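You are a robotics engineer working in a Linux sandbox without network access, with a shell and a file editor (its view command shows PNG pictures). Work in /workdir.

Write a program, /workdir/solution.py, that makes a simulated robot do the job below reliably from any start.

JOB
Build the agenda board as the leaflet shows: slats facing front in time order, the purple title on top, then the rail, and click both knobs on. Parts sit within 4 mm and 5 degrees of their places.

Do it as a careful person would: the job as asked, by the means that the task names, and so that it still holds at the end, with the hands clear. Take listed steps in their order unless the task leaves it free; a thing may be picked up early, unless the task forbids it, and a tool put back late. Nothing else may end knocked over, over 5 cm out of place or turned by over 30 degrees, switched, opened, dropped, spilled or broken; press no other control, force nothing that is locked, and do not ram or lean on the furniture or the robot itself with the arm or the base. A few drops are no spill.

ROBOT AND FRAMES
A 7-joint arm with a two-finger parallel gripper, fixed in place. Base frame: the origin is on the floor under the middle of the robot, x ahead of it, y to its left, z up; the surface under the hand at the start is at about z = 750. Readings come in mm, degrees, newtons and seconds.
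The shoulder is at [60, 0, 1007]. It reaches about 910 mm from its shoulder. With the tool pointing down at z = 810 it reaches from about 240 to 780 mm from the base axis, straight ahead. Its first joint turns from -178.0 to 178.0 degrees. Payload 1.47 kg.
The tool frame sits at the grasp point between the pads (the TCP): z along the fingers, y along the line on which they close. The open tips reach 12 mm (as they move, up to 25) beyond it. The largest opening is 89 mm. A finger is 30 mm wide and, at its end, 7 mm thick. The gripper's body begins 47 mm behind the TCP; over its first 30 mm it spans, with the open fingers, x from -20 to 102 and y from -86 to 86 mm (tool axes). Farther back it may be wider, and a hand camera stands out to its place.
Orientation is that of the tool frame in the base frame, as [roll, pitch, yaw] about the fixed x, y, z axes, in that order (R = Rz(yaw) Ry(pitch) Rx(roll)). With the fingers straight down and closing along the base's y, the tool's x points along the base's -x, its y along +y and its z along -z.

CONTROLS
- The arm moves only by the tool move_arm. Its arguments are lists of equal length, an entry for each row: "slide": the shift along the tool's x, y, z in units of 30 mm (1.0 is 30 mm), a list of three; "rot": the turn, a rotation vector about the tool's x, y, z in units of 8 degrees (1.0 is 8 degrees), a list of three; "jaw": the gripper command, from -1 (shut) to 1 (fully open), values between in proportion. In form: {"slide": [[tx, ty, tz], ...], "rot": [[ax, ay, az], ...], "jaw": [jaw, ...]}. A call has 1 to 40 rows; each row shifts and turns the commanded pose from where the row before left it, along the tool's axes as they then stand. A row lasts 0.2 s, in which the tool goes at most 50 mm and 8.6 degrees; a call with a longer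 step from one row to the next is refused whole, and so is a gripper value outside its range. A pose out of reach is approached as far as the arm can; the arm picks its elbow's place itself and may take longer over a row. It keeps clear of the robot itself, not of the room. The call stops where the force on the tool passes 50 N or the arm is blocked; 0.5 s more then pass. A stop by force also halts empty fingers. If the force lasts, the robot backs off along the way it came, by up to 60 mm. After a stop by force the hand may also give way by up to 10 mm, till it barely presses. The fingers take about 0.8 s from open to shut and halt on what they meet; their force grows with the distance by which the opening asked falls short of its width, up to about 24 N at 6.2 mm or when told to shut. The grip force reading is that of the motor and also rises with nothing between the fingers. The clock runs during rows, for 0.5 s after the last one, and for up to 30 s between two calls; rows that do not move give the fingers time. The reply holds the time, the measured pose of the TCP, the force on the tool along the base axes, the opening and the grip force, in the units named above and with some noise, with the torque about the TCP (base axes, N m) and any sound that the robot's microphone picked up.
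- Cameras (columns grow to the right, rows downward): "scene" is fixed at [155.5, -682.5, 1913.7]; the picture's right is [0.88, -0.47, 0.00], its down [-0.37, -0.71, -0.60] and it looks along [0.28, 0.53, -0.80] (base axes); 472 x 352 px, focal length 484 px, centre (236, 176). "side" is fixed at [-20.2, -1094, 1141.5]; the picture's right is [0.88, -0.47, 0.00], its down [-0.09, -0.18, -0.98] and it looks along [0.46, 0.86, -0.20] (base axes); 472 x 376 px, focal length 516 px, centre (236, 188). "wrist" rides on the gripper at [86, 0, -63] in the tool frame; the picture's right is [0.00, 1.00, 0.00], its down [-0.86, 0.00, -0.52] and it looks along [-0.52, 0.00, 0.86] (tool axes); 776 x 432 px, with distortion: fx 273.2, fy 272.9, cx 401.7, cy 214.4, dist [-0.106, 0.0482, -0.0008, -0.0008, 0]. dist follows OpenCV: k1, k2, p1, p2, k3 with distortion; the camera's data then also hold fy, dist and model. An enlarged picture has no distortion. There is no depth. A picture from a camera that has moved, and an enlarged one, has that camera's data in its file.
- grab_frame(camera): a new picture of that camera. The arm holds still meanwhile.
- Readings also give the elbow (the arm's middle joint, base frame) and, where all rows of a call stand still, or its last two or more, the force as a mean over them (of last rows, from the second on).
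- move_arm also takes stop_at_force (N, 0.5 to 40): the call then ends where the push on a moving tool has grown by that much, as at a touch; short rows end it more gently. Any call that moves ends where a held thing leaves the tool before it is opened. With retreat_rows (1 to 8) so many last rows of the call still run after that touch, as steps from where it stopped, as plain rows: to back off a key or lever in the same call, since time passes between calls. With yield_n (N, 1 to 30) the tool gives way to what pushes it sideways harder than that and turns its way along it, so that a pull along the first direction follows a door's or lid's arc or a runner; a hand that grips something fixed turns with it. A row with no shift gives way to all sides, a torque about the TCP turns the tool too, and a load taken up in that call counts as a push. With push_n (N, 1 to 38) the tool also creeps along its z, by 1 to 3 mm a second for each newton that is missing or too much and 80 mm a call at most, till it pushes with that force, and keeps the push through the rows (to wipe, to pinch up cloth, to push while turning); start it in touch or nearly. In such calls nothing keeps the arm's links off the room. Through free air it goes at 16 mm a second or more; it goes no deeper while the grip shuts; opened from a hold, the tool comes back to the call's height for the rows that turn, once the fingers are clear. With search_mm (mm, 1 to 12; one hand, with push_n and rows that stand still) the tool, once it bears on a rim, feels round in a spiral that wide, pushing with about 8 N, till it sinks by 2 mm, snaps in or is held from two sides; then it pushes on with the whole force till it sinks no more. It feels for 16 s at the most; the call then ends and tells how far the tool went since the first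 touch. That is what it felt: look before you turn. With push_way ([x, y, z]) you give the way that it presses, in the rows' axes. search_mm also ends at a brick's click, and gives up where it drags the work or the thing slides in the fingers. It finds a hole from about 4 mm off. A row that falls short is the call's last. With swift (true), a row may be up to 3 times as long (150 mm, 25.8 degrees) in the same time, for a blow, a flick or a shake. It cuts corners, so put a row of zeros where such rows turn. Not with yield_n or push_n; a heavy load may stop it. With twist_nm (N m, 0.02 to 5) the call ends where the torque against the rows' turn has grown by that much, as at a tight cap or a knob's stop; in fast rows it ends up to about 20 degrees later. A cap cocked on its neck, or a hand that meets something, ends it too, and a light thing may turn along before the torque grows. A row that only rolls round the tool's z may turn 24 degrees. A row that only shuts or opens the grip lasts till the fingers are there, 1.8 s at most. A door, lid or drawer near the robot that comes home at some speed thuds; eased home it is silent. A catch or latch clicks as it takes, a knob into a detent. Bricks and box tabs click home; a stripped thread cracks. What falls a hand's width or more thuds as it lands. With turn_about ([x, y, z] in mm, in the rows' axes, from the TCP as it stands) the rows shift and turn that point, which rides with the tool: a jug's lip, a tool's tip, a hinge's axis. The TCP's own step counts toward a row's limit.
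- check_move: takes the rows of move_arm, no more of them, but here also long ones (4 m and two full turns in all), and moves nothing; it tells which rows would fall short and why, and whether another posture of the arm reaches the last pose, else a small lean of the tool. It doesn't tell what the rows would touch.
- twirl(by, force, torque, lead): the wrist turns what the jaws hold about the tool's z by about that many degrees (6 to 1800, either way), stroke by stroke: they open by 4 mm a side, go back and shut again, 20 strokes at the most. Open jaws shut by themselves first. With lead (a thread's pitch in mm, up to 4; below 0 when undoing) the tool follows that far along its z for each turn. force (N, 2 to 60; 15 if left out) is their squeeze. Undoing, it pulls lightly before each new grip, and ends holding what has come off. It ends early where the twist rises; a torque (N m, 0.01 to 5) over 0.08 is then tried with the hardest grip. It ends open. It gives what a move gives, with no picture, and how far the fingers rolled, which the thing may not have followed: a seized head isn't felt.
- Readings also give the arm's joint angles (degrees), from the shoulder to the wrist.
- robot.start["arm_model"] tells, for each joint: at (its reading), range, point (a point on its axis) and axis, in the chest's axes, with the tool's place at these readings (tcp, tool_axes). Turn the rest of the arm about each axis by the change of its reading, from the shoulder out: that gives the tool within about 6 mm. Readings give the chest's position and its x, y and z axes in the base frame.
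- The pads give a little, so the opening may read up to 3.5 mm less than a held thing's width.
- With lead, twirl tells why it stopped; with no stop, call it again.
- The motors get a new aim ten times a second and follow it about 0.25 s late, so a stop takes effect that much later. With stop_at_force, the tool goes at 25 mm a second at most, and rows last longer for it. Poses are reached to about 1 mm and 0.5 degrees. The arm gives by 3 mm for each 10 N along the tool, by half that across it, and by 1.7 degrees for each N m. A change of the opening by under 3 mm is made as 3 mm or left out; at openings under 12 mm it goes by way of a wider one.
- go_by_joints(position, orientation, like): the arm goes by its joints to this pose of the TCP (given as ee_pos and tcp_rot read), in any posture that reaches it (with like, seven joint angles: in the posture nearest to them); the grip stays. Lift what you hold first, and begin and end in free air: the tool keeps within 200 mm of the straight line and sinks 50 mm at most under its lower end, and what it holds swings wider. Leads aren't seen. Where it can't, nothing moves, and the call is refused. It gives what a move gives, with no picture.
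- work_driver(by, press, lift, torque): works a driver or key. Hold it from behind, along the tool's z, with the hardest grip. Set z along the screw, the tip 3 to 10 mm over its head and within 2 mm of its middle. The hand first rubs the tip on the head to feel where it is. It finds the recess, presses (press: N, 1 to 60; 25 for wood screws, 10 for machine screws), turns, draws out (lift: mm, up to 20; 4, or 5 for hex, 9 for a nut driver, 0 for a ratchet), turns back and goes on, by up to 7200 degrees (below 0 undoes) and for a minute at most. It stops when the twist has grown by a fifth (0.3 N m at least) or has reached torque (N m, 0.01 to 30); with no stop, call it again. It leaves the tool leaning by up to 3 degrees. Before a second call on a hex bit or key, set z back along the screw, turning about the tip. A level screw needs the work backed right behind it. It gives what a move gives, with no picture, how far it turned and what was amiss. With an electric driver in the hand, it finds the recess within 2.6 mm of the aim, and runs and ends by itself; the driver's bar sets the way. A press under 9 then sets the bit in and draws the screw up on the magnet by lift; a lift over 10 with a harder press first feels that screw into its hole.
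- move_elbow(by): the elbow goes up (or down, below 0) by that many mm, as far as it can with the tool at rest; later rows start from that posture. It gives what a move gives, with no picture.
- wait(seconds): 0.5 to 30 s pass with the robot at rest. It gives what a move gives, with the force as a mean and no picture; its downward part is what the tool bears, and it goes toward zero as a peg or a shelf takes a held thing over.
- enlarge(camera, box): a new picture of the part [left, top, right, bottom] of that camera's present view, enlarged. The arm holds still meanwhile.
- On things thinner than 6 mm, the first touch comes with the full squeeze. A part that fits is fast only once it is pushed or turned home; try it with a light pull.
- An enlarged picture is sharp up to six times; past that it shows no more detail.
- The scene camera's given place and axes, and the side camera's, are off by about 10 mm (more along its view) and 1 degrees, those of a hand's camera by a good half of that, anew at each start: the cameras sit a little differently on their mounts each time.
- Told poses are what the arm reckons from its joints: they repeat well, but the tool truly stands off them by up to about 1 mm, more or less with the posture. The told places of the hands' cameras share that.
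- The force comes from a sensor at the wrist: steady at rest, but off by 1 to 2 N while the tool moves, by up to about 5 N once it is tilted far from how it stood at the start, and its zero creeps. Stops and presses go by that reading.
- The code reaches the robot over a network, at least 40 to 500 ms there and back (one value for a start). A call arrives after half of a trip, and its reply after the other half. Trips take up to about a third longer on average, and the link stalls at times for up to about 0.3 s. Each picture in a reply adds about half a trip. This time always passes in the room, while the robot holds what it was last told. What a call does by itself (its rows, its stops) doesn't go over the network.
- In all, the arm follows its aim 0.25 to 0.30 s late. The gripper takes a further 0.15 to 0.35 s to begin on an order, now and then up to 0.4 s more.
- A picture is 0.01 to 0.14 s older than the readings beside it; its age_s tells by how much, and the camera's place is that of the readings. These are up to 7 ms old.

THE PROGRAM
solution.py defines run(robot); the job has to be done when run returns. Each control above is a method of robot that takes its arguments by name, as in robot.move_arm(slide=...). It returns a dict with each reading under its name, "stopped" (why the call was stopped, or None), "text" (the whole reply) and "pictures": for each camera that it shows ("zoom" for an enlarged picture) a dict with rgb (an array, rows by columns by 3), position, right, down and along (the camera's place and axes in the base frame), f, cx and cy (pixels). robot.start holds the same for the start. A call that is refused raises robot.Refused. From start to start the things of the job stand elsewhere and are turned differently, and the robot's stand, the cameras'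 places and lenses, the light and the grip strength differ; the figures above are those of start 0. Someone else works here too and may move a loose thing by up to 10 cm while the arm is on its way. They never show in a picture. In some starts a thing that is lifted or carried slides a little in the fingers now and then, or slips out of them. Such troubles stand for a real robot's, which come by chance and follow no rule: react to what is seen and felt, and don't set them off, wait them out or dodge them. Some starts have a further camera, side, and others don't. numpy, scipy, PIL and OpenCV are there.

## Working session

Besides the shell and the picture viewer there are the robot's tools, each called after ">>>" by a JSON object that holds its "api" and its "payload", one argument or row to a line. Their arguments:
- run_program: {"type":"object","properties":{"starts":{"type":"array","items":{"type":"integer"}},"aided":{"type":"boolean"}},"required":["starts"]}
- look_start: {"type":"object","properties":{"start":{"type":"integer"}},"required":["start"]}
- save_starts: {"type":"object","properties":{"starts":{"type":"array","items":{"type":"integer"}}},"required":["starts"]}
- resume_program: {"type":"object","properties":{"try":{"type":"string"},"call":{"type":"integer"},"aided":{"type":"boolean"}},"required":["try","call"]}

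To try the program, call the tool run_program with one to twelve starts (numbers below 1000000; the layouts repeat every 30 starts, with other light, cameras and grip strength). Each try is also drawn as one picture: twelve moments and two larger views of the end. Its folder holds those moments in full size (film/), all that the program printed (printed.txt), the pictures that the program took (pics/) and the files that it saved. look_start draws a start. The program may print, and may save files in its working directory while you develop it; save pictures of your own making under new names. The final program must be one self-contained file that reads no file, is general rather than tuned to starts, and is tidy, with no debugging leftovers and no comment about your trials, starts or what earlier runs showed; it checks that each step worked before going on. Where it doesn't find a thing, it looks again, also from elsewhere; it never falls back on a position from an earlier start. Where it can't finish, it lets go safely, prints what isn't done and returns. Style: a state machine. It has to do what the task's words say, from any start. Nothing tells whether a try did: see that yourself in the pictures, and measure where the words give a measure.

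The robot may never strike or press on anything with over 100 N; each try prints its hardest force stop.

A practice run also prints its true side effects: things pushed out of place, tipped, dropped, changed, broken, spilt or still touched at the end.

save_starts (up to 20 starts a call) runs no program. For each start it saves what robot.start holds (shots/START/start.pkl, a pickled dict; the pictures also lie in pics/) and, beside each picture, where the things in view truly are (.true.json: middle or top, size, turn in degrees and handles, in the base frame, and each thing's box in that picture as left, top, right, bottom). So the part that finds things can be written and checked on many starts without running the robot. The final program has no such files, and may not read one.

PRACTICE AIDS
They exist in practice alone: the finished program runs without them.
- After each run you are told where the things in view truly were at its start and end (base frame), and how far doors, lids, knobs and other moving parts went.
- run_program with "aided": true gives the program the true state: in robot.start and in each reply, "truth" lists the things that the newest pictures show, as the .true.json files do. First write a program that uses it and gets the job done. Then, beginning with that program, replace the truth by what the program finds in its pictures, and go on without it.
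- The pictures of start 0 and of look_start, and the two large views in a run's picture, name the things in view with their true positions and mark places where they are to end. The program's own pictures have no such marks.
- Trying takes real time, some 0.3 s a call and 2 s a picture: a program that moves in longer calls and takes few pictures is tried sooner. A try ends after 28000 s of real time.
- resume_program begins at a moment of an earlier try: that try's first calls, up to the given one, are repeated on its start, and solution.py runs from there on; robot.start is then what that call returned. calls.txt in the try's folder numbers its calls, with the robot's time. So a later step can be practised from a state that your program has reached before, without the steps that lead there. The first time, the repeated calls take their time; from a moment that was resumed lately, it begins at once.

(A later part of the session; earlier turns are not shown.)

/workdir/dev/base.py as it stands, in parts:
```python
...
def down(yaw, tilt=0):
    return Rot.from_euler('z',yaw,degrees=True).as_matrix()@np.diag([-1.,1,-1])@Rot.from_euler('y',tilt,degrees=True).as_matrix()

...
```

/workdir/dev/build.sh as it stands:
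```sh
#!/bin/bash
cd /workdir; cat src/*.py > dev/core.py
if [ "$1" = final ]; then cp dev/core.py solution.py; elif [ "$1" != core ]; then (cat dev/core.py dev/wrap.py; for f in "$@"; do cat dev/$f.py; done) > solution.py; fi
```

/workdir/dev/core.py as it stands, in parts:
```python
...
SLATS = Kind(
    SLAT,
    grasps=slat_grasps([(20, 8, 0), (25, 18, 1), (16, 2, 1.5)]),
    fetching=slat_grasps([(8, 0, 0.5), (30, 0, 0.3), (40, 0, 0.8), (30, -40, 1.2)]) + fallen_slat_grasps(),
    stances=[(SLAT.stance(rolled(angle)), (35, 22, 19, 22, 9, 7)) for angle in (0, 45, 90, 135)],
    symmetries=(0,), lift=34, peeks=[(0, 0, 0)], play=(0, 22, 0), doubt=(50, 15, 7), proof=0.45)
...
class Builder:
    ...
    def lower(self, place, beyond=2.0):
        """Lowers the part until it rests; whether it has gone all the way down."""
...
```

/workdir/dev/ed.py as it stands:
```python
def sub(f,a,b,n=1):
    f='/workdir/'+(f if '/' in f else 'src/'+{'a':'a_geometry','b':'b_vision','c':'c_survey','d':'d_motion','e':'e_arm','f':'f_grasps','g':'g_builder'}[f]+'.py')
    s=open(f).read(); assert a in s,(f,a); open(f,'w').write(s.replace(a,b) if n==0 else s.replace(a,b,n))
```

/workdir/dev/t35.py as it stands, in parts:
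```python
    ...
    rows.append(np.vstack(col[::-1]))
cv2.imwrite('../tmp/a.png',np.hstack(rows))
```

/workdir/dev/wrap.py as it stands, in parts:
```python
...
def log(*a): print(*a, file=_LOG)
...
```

View /workdir/runs/047_start203/film.png

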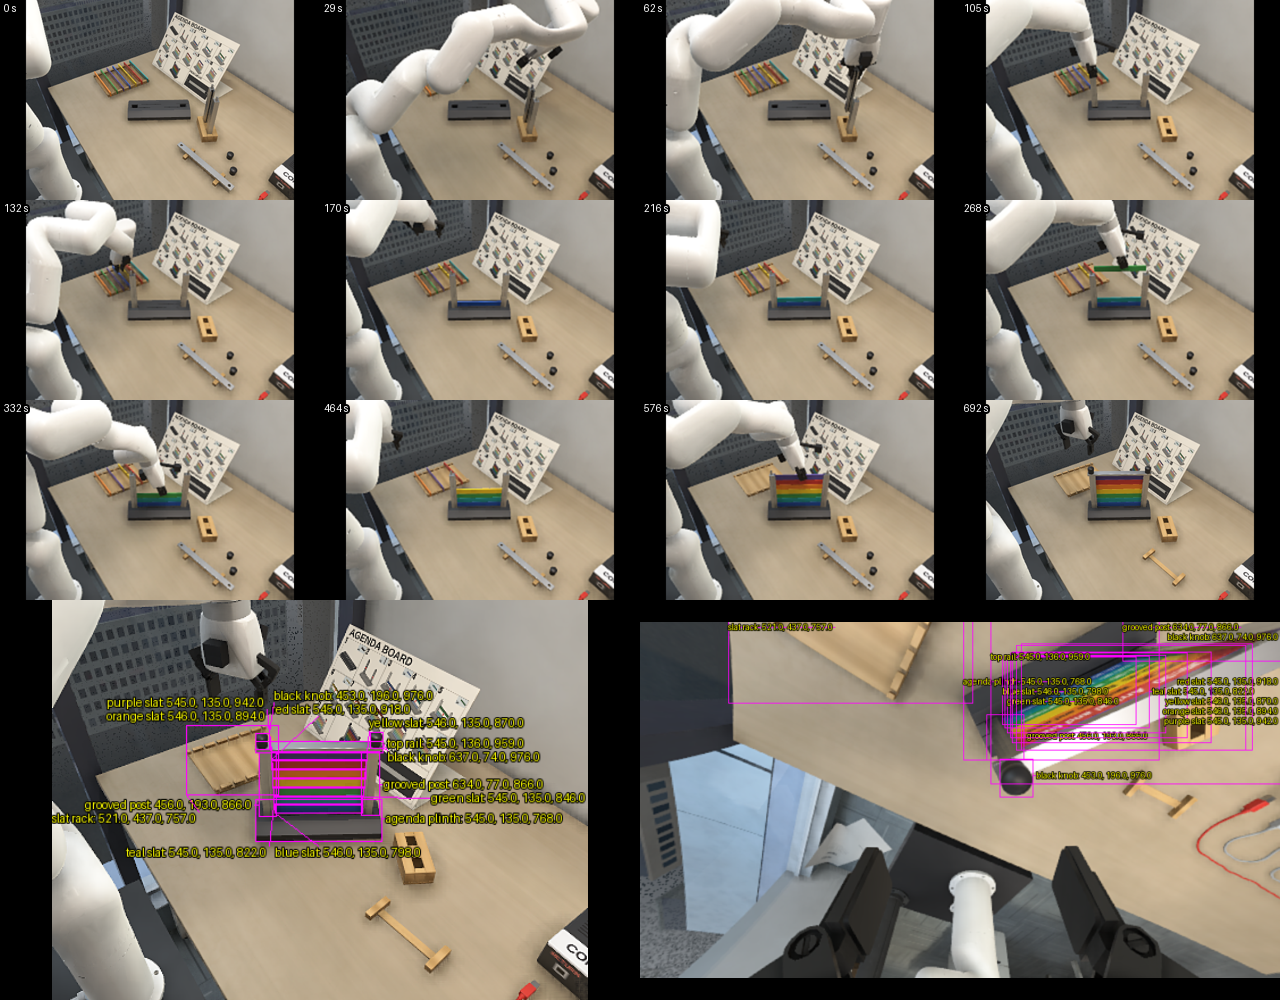

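```bash
cd /workdir/runs; ls 047_start203/pics | grep png | tr '\n' ' '; echo; sed -n '120,240p' 047_start203/calls.txt | awk '{printf "%s:%s%s ", $1, $2, substr($4,1,1)}'; echo; ls 047_start198/pics | grep png | tr '\n' ' '
```

```text
000_scene.png 000_side.png 000_wrist.png 006_wrist.png 009_wrist.png 011_zoom.png 014_zoom.png 016_zoom.png 019_zoom.png 022_zoom.png 024_zoom.png 028_zoom.png 033_zoom.png 034_zoom.png 038_zoom.png 039_zoom.png 044_zoom.png 045_zoom.png 052_zoom.png 053_zoom.png 056_zoom.png 061_zoom.png 062_zoom.png 066_zoom.png 067_zoom.png 072_zoom.png 073_zoom.png 079_zoom.png 080_zoom.png 083_zoom.png 084_zoom.png 086_zoom.png 087_zoom.png 090_zoom.png 094_zoom.png 099_zoom.png 103_zoom.png 115_zoom.png 116_zoom.png 119_zoom.png 122_zoom.png 127_zoom.png 130_zoom.png 144_zoom.png 145_zoom.png 148_zoom.png 152_zoom.png 157_zoom.png 160_zoom.png 169_zoom.png 171_zoom.png 183_zoom.png 185_zoom.png 197_zoom.png 202_zoom.png 206_zoom.png 215_zoom.png 217_zoom.png 231_zoom.png 237_wrist.png 243_wrist.png 245_wrist.png 249_zoom.png 251_zoom.png 252_wrist.png 255_zoom.png 260_zoom.png 263_zoom.png 274_zoom.png 275_zoom.png 277_zoom.png 281_zoom.png 285_zoom.png 289_zoom.png 299_zoom.png 300_zoom.png 303_zoom.png 306_zoom.png 310_zoom.png 313_zoom.png 327_zoom.png 328_zoom.png 333_zoom.png 337_zoom.png 341_zoom.png 344_zoom.png 355_zoom.png 356_zoom.png 358_zoom.png 361_zoom.png 365_zoom.png 368_zoom.png 380_zoom.png 381_zoom.png 383_zoom.png 384_zoom.png 387_zoom.png 390_zoom.png 394_zoom.png 395_zoom.png 397_zoom.png 398_zoom.png 403_zoom.png 404_zoom.png 409_zoom.png 410_zoom.png 412_zoom.png 413_wrist.png 416_zoom.png 420_zoom.png 423_zoom.png 434_zoom.png 435_zoom.png 437_zoom.png 438_wrist.png 441_zoom.png 445_zoom.png 449_zoom.png 457_zoom.png 458_zoom.png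 
120:213.1e 121:215.6m 122:215.7e 123:218.0m 124:219.6g 125:221.8m 126:221.9e 127:224.3m 128:225.8m 129:227.8m 130:227.9e 131:232.3m 132:233.6m 133:233.7e 134:235.1m 135:236.8m 136:237.8m 137:240.7m 138:245.5m 139:246.9m 140:249.0m 141:249.1e 142:250.1m 143:250.2e 144:251.7m 145:252.7m 146:253.8m 147:255.4m 148:256.5m 149:259.3m 150:264.4m 151:265.7m 152:267.8m 153:267.9e 154:268.9m 155:269.0e 156:270.4m 157:271.4m 158:273.1m 159:274.1m 160:277.0m 161:282.1m 162:283.4m 163:285.4m 164:286.8m 165:289.5m 166:289.6e 167:291.1m 168:293.1m 169:294.2m 170:295.3m 171:295.4e 172:298.5m 173:299.7m 174:299.8e 175:301.2m 176:302.9m 177:303.9m 178:306.8m 179:311.8m 180:313.1m 181:315.1m 182:315.3e 183:316.2m 184:316.3e 185:317.9m 186:318.9m 187:320.0m 188:321.6m 189:322.7m 190:325.6m 191:330.6m 192:332.0m 193:334.0m 194:335.5m 195:337.9m 196:339.2m 197:339.3e 198:340.9m 199:342.2m 200:343.2m 201:344.9m 202:347.7m 203:347.8g 204:350.7m 205:351.8m 206:353.0m 207:353.9m 208:354.0g 209:357.5m 210:357.7g 211:371.8m 212:373.0m 213:373.1e 214:375.8m 215:376.0e 216:383.2g 217:387.3m 218:390.3m 219:390.5e 220:392.8m 221:394.3m 222:396.3m 223:396.4e 224:399.0m 225:400.1m 226:400.2e 227:401.6m 228:403.2m 229:404.3m 230:407.3m 231:412.7m 232:413.9m 233:416.2m 234:418.1m 235:420.7m 236:420.8e 237:421.0e 238:423.4m 239:423.6e 240:425.9m 
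000_scene.png 000_side.png 000_wrist.png 006_wrist.png 009_wrist.png 011_zoom.png 014_zoom.png 016_zoom.png 019_zoom.png 022_zoom.png 024_zoom.png 028_zoom.png 033_zoom.png 034_zoom.png 038_zoom.png 039_zoom.png 043_zoom.png 044_zoom.png 050_zoom.png 051_zoom.png 055_zoom.png 060_zoom.png 061_zoom.png 065_zoom.png 066_zoom.png 070_zoom.png 071_zoom.png 077_zoom.png 078_zoom.png 081_zoom.png 082_zoom.png 084_zoom.png 085_zoom.png 088_zoom.png 092_zoom.png 096_zoom.png 100_zoom.png 113_zoom.png 114_zoom.png 117_zoom.png 120_zoom.png 125_zoom.png 129_zoom.png 137_zoom.png 140_zoom.png 145_zoom.png 148_zoom.png 161_zoom.png 162_zoom.png 164_zoom.png 168_zoom.png 173_zoom.png 176_zoom.png 189_zoom.png 190_zoom.png 195_zoom.png 199_zoom.png 203_zoom.png 206_zoom.png 218_zoom.png 219_zoom.png 221_zoom.png 225_zoom.png 230_zoom.png 233_zoom.png 246_zoom.png 247_zoom.png 252_zoom.png 256_zoom.png 260_zoom.png 263_zoom.png 271_zoom.png 274_zoom.png 278_zoom.png 282_zoom.png 292_zoom.png 293_zoom.png 295_zoom.png 299_zoom.png 303_zoom.png 306_zoom.png 318_zoom.png 319_zoom.png 321_zoom.png 322_zoom.png 324_zoom.png 327_zoom.png 331_zoom.png 332_zoom.png 340_zoom.png 341_zoom.png 343_zoom.png 346_zoom.png 349_zoom.png 350_zoom.png 352_zoom.png 355_zoom.png 357_zoom.png 359_wrist.png 361_wrist.png 363_wrist.png 365_zoom.png 366_zoom.png 368_zoom.png 371_zoom.png 376_zoom.png 377_zoom.png 380_zoom.png 381_zoom.png 384_zoom.png 385_zoom.png 388_zoom.png 389_zoom.png 398_zoom.png 399_zoom.png 401_zoom.png 403_zoom.png 407_zoom.png 411_zoom.png 412_zoom.png 416_zoom.png 417_zoom.png 421_zoom.png 422_zoom.png 427_zoom.png 428_zoom.png 430_zoom.png 431_wrist.png 434_zoom.png 438_zoom.png 441_zoom.png 452_zoom.png 453_zoom.png 455_zoom.png 456_wrist.png 459_zoom.png 463_zoom.png 466_zoom.png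 478_zoom.png 479_zoom.png 
```

```bash
cd /workdir/dev; cat > mont.py <<'EOF'
# mont.py run n n n ... : montage of a run's own pictures
import sys,glob,cv2,numpy as np
ims=[]
for n in sys.argv[2:]:
    f=glob.glob(f'/workdir/runs/{sys.argv[1]}/pics/{int(n):03d}_*.png')[0]
    im=cv2.resize(cv2.imread(f),(388,218),interpolation=cv2.INTER_AREA); cv2.putText(im,n,(4,14),0,.5,(0,255,255)); ims.append(im)
while len(ims)%4: ims.append(ims[0]*0)
cv2.imwrite('../tmp/a.png',np.vstack([np.hstack(ims[i:i+4]) for i in range(0,len(ims),4)]))
EOF
python3 mont.py 047_start203 127 130 152 157 160 169 171 183 202 206 231 251
```

```text
(no output)
```

View /workdir/tmp/a.png

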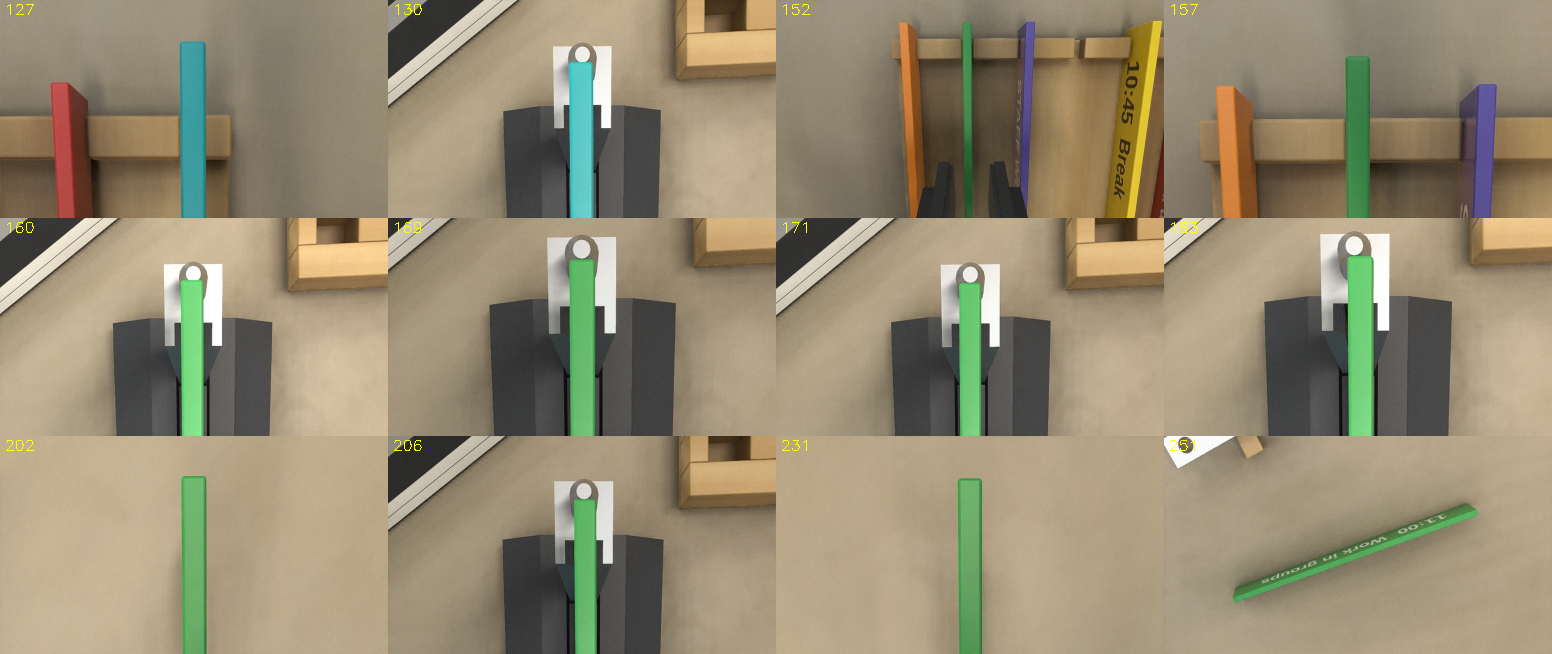

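```bash
cd /workdir/dev; cat > sink.py <<'EOF'
import glob,re,numpy as np,sys
names="blue teal green yellow orange red purple".split()
N=lambda s:[float(x) for x in s.split()]
rows=[]
for f in sorted(glob.glob('/workdir/runs/0*/log.txt')):
    run=f.split('/')[-2]
    if int(run[:3])<22: continue
    st=nm=''; cur=None
    for l in open(f):
        if l.startswith('=='):
            p=l.split(); st,nm=p[1],p[2]
            if st=='RELEASE' and cur and nm in names and cur.get('z'): cur['nm']=nm; rows.append(cur); cur=None
        m=re.match(r'  grasp \[(.*?)\] r\[(.*?)\] lean (\S+)',l)
        if m: cur=dict(run=run,fz=N(m[1])[2],tilt=N(m[2])[1],fits=[])
        if cur is None: continue
        m=re.match(r'  L(\d+)_SLAT sup ([\d.]+) d \[(.*?)\]',l)
        if m and st in('GAUGE','INSERT'): cur['fits'].append((st[0],int(m[1]),float(m[2]),N(m[3])))
        m=re.match(r'   #\d+ \S+ move\d+ (5|9) \[(.*?)\]',l)
        if m and st=='INSERT': cur['z']=float(m[2].split(',')[2])
print(len(rows))
s=np.array([r['z']-(786+24*names.index(r['nm'])+r['fz']) for r in rows]); print('sink pct',np.percentile(s,[0,5,50,90,95,100]).round(1))
d=np.array([r['fits'][0][3][0] for r,x in zip(rows,s) if x<2]); print('along, no slide',np.percentile(d,[0,1,5,50,95,99,100]).round(2))
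d=np.array([[f for f in r['fits'] if f[0]=='I'][0][3][0] for r,x in zip(rows,s) if x<2]); print('along at insert, no slide',np.percentile(d,[0,1,5,50,95,99,100]).round(2))
for r,x in zip(rows,s):
    if x>2.5 or max(abs(f[3][0]) for f in r['fits'])>1.8: print(r['run'][:3],r['run'][9:],r['nm'][:3],f"t{r['tilt']:.0f} sink {x:.1f} |",' '.join(f"{f[0]}{f[2]:.2f}({f[3][0]:.1f},{f[3][2]:.0f})" for f in r['fits'])[:150])
EOF
python3 sink.py | head -70
```

```text
777
sink pct [-26.2  -1.6  -0.5   0.9   1.9   4.9]
along, no slide [-3.07 -0.86 -0.57 -0.01  0.54  0.92  2.25]
along at insert, no slide [-1.52 -0.85 -0.52 -0.03  0.54  0.87  1.51]
025 11 yel t-20 sink 4.3 | G0.63(0.1,0) G1.00(0.0,6) G0.74(0.1,-0) I1.00(-0.4,0)
025 13 red t-20 sink -4.1 | G1.00(2.2,-0) G0.94(-0.0,-7) G1.00(1.5,-0) I1.00(0.5,-0)
025 4 blu t-25 sink 2.8 | G1.00(0.0,0) I1.00(0.3,0)
027 115 pur t-20 sink 2.8 | G1.00(-0.9,0) I1.00(0.6,0)
027 117 ora t-20 sink 2.9 | G1.00(-0.2,-0) I0.97(-0.2,0)
029 123 gre t-20 sink 4.5 | G1.00(-0.1,0) I1.00(-0.6,0)
032 27 blu t-20 sink 2.5 | G0.97(-0.7,-0) G1.00(-2.8,0) G0.94(0.0,9) G0.84(-2.0,0) I1.00(-0.3,0)
032 9 blu t-20 sink 0.2 | G1.00(-3.1,0) G0.97(-0.0,12) G1.00(-2.9,0) I1.00(-0.1,-0)
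032 9 tea t-20 sink 4.9 | G0.74(-0.2,0) G0.74(-0.0,1) G0.74(0.3,-0) I1.00(-0.2,0)
033 4 blu t-20 sink 3.9 | G0.68(-0.1,0) G0.73(-0.0,0) G0.68(0.5,0) I0.71(0.1,0) I0.71(0.0,-0) I0.83(0.3,0)
034 14 blu t-20 sink 4.5 | G0.90(-0.4,0) I0.97(-0.1,0)
034 18 blu t-20 sink 3.1 | G1.00(0.1,0) I1.00(-0.3,-0)
034 18 tea t-20 sink 3.2 | G1.00(-0.7,0) I1.00(0.1,-0)
034 23 tea t-20 sink 3.2 | G1.00(-0.2,-0) I0.90(0.0,0)
035 139 yel t-20 sink 3.2 | G1.00(-0.1,-0) I1.00(-0.2,0)
035 142 gre t-20 sink 2.7 | G1.00(-0.5,-0) I0.97(-0.8,-0)
042 141 blu t-20 sink 3.9 | G0.83(-0.3,-0) I0.94(-0.3,0)
042 154 blu t-20 sink -0.2 | G1.00(1.7,-0) G1.00(-0.0,-4) G1.00(1.9,-0) I0.97(0.1,-0)
043 160 ora t-20 sink 3.5 | G0.73(-0.1,0) G0.68(-0.0,0) G0.68(-0.5,0) I0.93(-0.5,0)
043 163 ora t-20 sink 3.3 | G1.00(-0.4,-0) I1.00(-0.5,0)
044 176 blu t-20 sink 4.0 | G0.68(-0.1,-0) G0.68(0.0,0) G0.62(0.1,-0) I1.00(-0.8,0)
045 184 pur t-20 sink 2.7 | G0.74(-0.1,-0) G0.78(-0.0,0) G0.74(-0.3,0) I0.87(-0.4,-0)
045 186 ora t-20 sink 2.7 | G0.71(0.2,-0) G0.71(0.0,-1) G0.71(0.1,-0) I0.97(-0.9,-0)
045 187 yel t-20 sink -0.5 | G1.00(-1.8,0) G1.00(-0.0,7) G1.00(-2.2,0) I1.00(-0.2,-0)
045 187 ora t-20 sink -0.0 | G1.00(-2.7,-0) G0.97(0.0,11) G1.00(-2.0,-0) I1.00(-0.1,-0)
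```

```bash
cd /workdir/dev; cat > e_tmp.py <<'EOF'
from ed import sub
sub('g', '''        """Lowers the part until it rests; whether it has gone all the way down."""
        arm, seated = self.arm, (place @ inv(self.held))[2, 3]
        for force, allowed in ((5, 2.5), (9, 7)):
''', '''        """Lowers the part until it rests; whether it has gone all the way down. A slat may hang
        lower in the fingers than a picture of its thin edge tells."""
        arm, seated = self.arm, (place @ inv(self.held))[2, 3]
        for force, allowed in ((5, 2.5), (9, 14 if self.kind is SLATS else 7)):
''')
EOF
python3 e_tmp.py; rm e_tmp.py; python3 mont.py 047_start198 343 346 349 350 352 355 357 365 368 371 376 377 380 381 384 385 388 389 398 399 401 403 407 411
```

```text
(no output)
```

View /workdir/tmp/a.png

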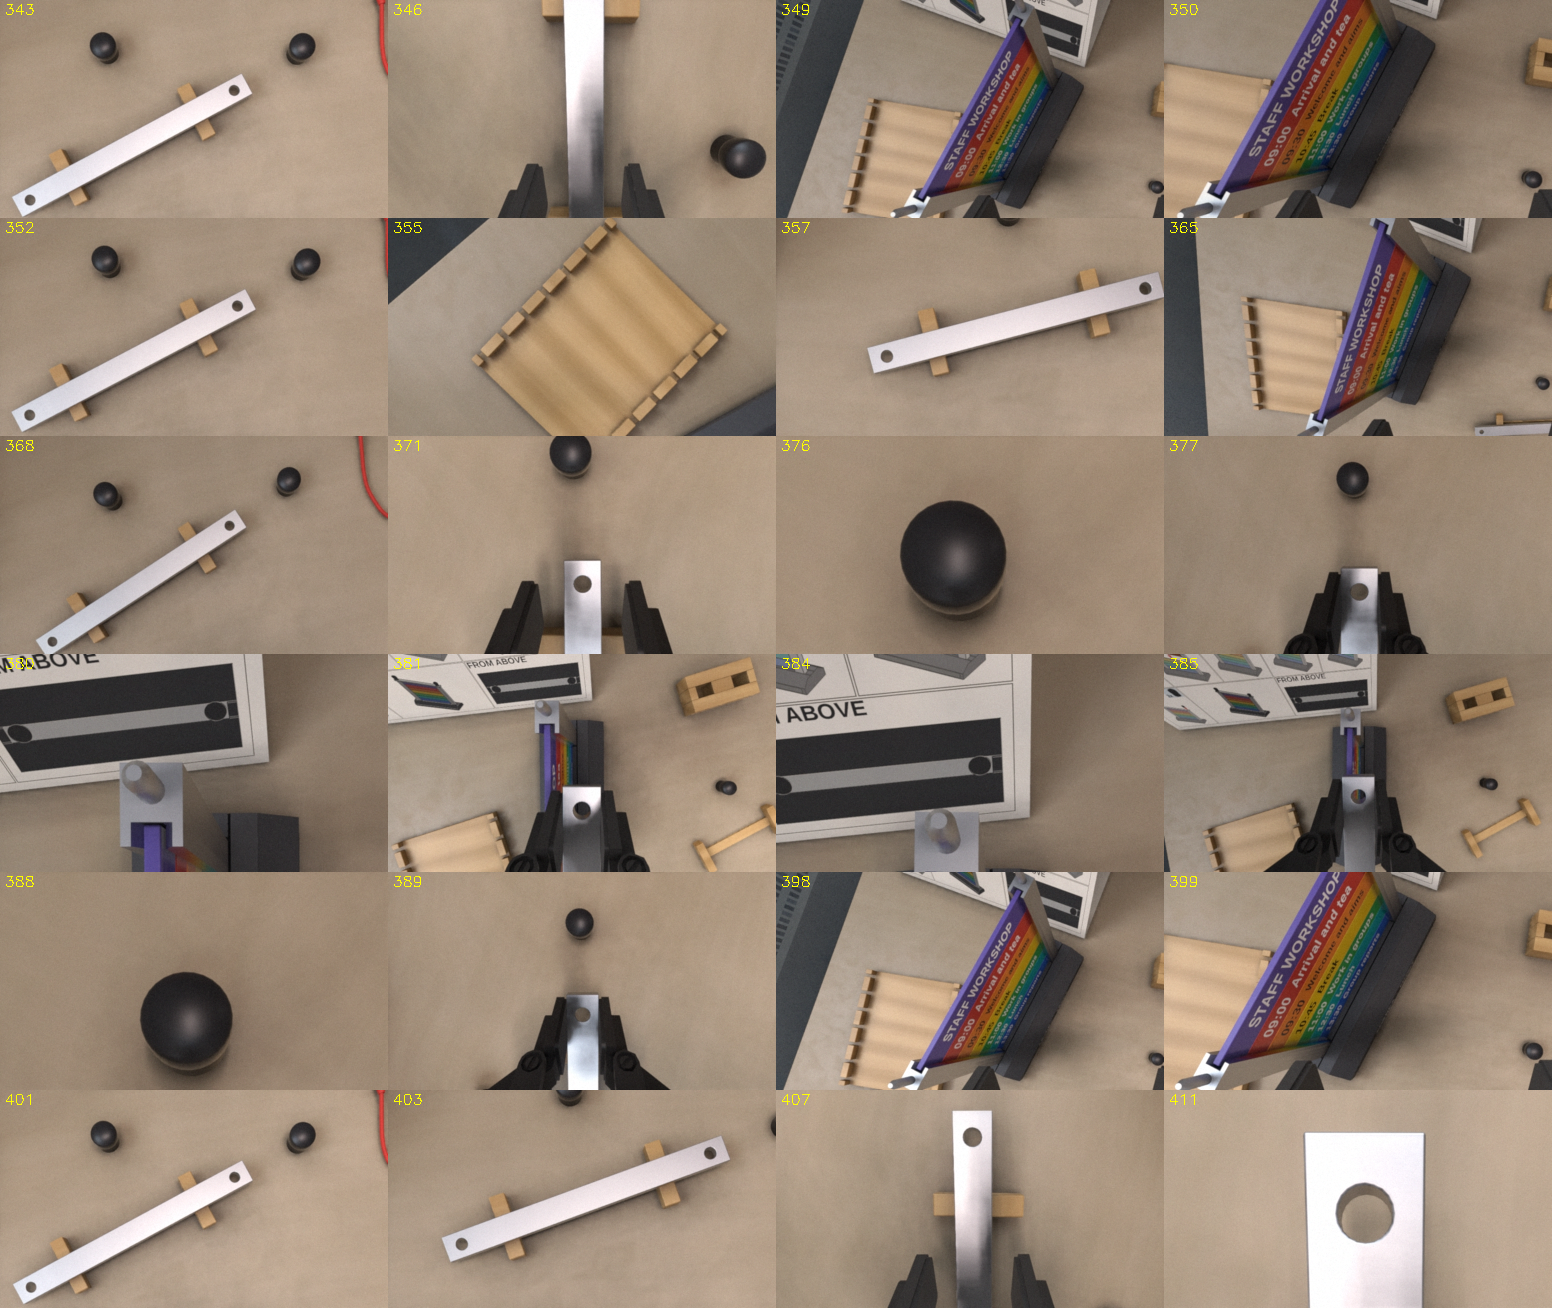

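```bash
cd /workdir/dev; cat > railsup.py <<'EOF'
import glob,re,numpy as np,sys,collections
S=collections.defaultdict(list)
shape=sys.argv[1]
for f in sorted(glob.glob('/workdir/runs/0*/log.txt')):
    run=f.split('/')[-2]
    if int(run[:3])<int(sys.argv[2]): continue
    st=nm=''; best=None
    for l in open(f):
        if l.startswith('=='):
            if best: S[st].append((*best,run))
            p=l.split(); st,nm=p[1],p[2]; best=None
        m=re.match(r'  L(\d+)_%s sup ([\d.]+) d \[(.*?)\]'%shape,l)
        if m and nm==shape.lower() and (not best or float(m[2])>best[0]): best=(float(m[2]),int(m[1]),[round(float(x)) for x in m[3].split()])
for st,v in S.items():
    print(st,len(v),np.percentile([a[0] for a in v],[0,5,25,50]).round(2),' '.join(f'{a[3][:3]}/{a[3][9:]}:{a[1]}={a[0]}' for a in sorted(v)[:6]))
print(np.percentile([abs(a[2][0]) for a in S['FIND']],[50,75,90,95,100]))
EOF
python3 railsup.py RAIL 43; python3 railsup.py RAIL 27; python3 railsup.py POST 35; cd ..; dev/build.sh
```

```text
FIND 36 [0.68 0.84 0.89 0.92] 043/154:81=0.68 045/187:200=0.83 044/174:87=0.85 044/175:344=0.85 044/173:584=0.85 043/160:152=0.86
PICK 36 [0.97 0.98 1.   1.  ] 045/183:86=0.97 045/175:107=0.97 045/184:88=0.98 044/171:90=0.99 044/175:345=0.99 044/173:585=0.99
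GAUGE 36 [0.96 0.98 0.99 0.99] 044/170:91=0.96 045/189:91=0.97 044/172:83=0.98 044/174:89=0.98 043/162:131=0.98 044/180:184=0.98
INSERT 36 [0.74 0.81 0.91 0.96] 043/160:155=0.74 044/171:92=0.79 043/163:130=0.82 043/168:96=0.83 043/167:86=0.84 045/182:88=0.86
RELEASE 36 [0.83 0.89 0.94 0.97] 045/184:92=0.83 043/154:86=0.87 043/160:159=0.9 043/169:86=0.92 043/161:86=0.93 045/182:90=0.93
CHECK 36 [0.78 0.84 0.91 0.94] 044/170:96=0.78 044/173:591=0.83 043/165:119=0.84 045/184:94=0.85 045/185:90=0.86 044/176:96=0.88
[1.  2.  3.  3.5 5. ]
FIND 102 [0.58 0.65 0.8  0.87] 029/127:69=0.58 035/146:81=0.59 042/154:83=0.62 035/139:83=0.64 027/117:67=0.65 035/147:81=0.65
PICK 100 [0.63 0.68 0.83 0.96] 030/132:90=0.63 035/139:84=0.66 030/131:96=0.67 029/128:80=0.68 035/143:101=0.68 027/100:116=0.68
GAUGE 104 [0.69 0.77 0.82 0.87] 030/137:83=0.69 035/139:85=0.75 042/151:101=0.75 035/143:103=0.75 027/104:88=0.76 029/127:71=0.77
INSERT 96 [0.61 0.76 0.86 0.92] 029/124:74=0.61 042/152:92=0.61 027/68:84=0.68 043/160:155=0.74 042/151:128=0.75 029/127:75=0.76
RELEASE 93 [0.82 0.86 0.93 0.97] 029/119:219=0.82 045/184:92=0.83 027/108:80=0.84 042/160:122=0.85 029/123:77=0.86 042/154:90=0.86
CHECK 93 [0.62 0.76 0.88 0.93] 042/159:88=0.62 029/119:220=0.72 029/120:79=0.73 030/119:125=0.73 029/17:73=0.74 027/118:73=0.78
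[1.   2.   3.   3.95 6.  ]
FIND 65 [0.64 0.76 0.82 0.84] 044/173:211=0.64 044/177:9=0.74 042/160:9=0.75 043/160:11=0.75 042/152:11=0.78 045/184:11=0.79
PICK 124 [0.73 0.76 0.83 0.86] 035/143:20=0.73 045/175:20=0.73 043/163:20=0.74 044/173:20=0.75 044/175:22=0.75 035/145:20=0.76
GAUGE 123 [0.81 0.84 0.88 0.89] 045/187:80=0.81 043/165:14=0.82 042/158:14=0.83 042/159:14=0.83 044/173:14=0.83 045/183:14=0.84
INSERT 120 [0.67 0.81 0.85 0.89] 035/148:15=0.67 043/168:15=0.75 042/157:15=0.78 043/160:15=0.78 043/164:15=0.8 043/154:15=0.81
RELEASE 120 [0.73 0.79 0.83 0.87] 044/175:27=0.73 042/157:21=0.74 044/174:26=0.77 035/142:17=0.78 044/175:18=0.79 043/167:19=0.79
CHECK 120 [0.82 0.85 0.87 0.89] 035/139:28=0.82 035/145:19=0.83 044/171:26=0.83 044/180:30=0.84 035/145:33=0.84 035/146:19=0.85
[1.  2.  3.  3.8 5. ]
```

>>> {"api": "run_program", "payload": {
  "starts": [198]
}}

```text
start 198: the program ran to its end; ended at 1007 s after 535 calls; force stops 0; side effects: none; picture: runs/048_start198/film.png
truly, at the start (base frame, mm): agenda plinth middle [616.0, 261.0, 768.0], turned -12.0 degrees; grooved post middle [749.0, 10.0, 864.0], turned -85.0 degrees; grooved post middle [755.0, -50.0, 864.0], turned 95.0 degrees; blue slat middle [500.0, 484.0, 768.0], turned -84.0 degrees; teal slat middle [601.0, 494.0, 768.0], turned -84.0 degrees; green slat middle [432.0, 478.0, 768.0], turned -84.0 degrees; yellow slat middle [533.0, 488.0, 768.0], turned -84.0 degrees; orange slat middle [398.0, 474.0, 768.0], turned -84.0 degrees; red slat middle [567.0, 491.0, 768.0], turned -84.0 degrees; purple slat middle [466.0, 481.0, 768.0], turned -84.0 degrees; top rail middle [483.0, -17.0, 768.0], turned -74.0 degrees; black knob middle [580.0, -8.0, 763.0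], turned 122.0 degrees; black knob middle [543.0, -195.0, 763.0], turned 124.0 degrees
truly, at the end (base frame, mm): agenda plinth middle [616.0, 261.0, 768.0], turned -12.0 degrees; grooved post middle [513.0, 282.0, 866.0], turned -12.0 degrees; grooved post middle [720.0, 239.0, 866.0], turned 168.0 degrees; blue slat middle [617.0, 261.0, 798.0], turned -12.0 degrees; teal slat middle [616.0, 261.0, 822.0], turned -12.0 degrees; green slat middle [616.0, 261.0, 846.0], turned -12.0 degrees; yellow slat middle [616.0, 261.0, 870.0], turned -12.0 degrees; orange slat middle [616.0, 261.0, 894.0], turned -12.0 degrees; red slat middle [616.0, 261.0, 918.0], turned -12.0 degrees; purple slat middle [616.0, 261.0, 942.0], turned -12.0 degrees; top rail middle [571.0, 348.0, 754.0], turned -8.0 degrees; black knob middle [724.0, 238.0, 976.0], turned 125.0 degrees; black knob middle [618.0, 81.0, 763.0], turned 152.0 degrees; post block middle [752.0, -20.0, 768.0], turned -85.0 degrees; rail rest middle [483.0, -17.0, 757.0], turned -74.0 degrees
INSERT: the board doesn't show where it was
INSERT: the board doesn't show where it was
INSERT: the board doesn't show where it was
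INSERT: the board doesn't show where it was
INSERT: the board doesn't show where it was
INSERT: the board doesn't show where it was
Not done: knob
```

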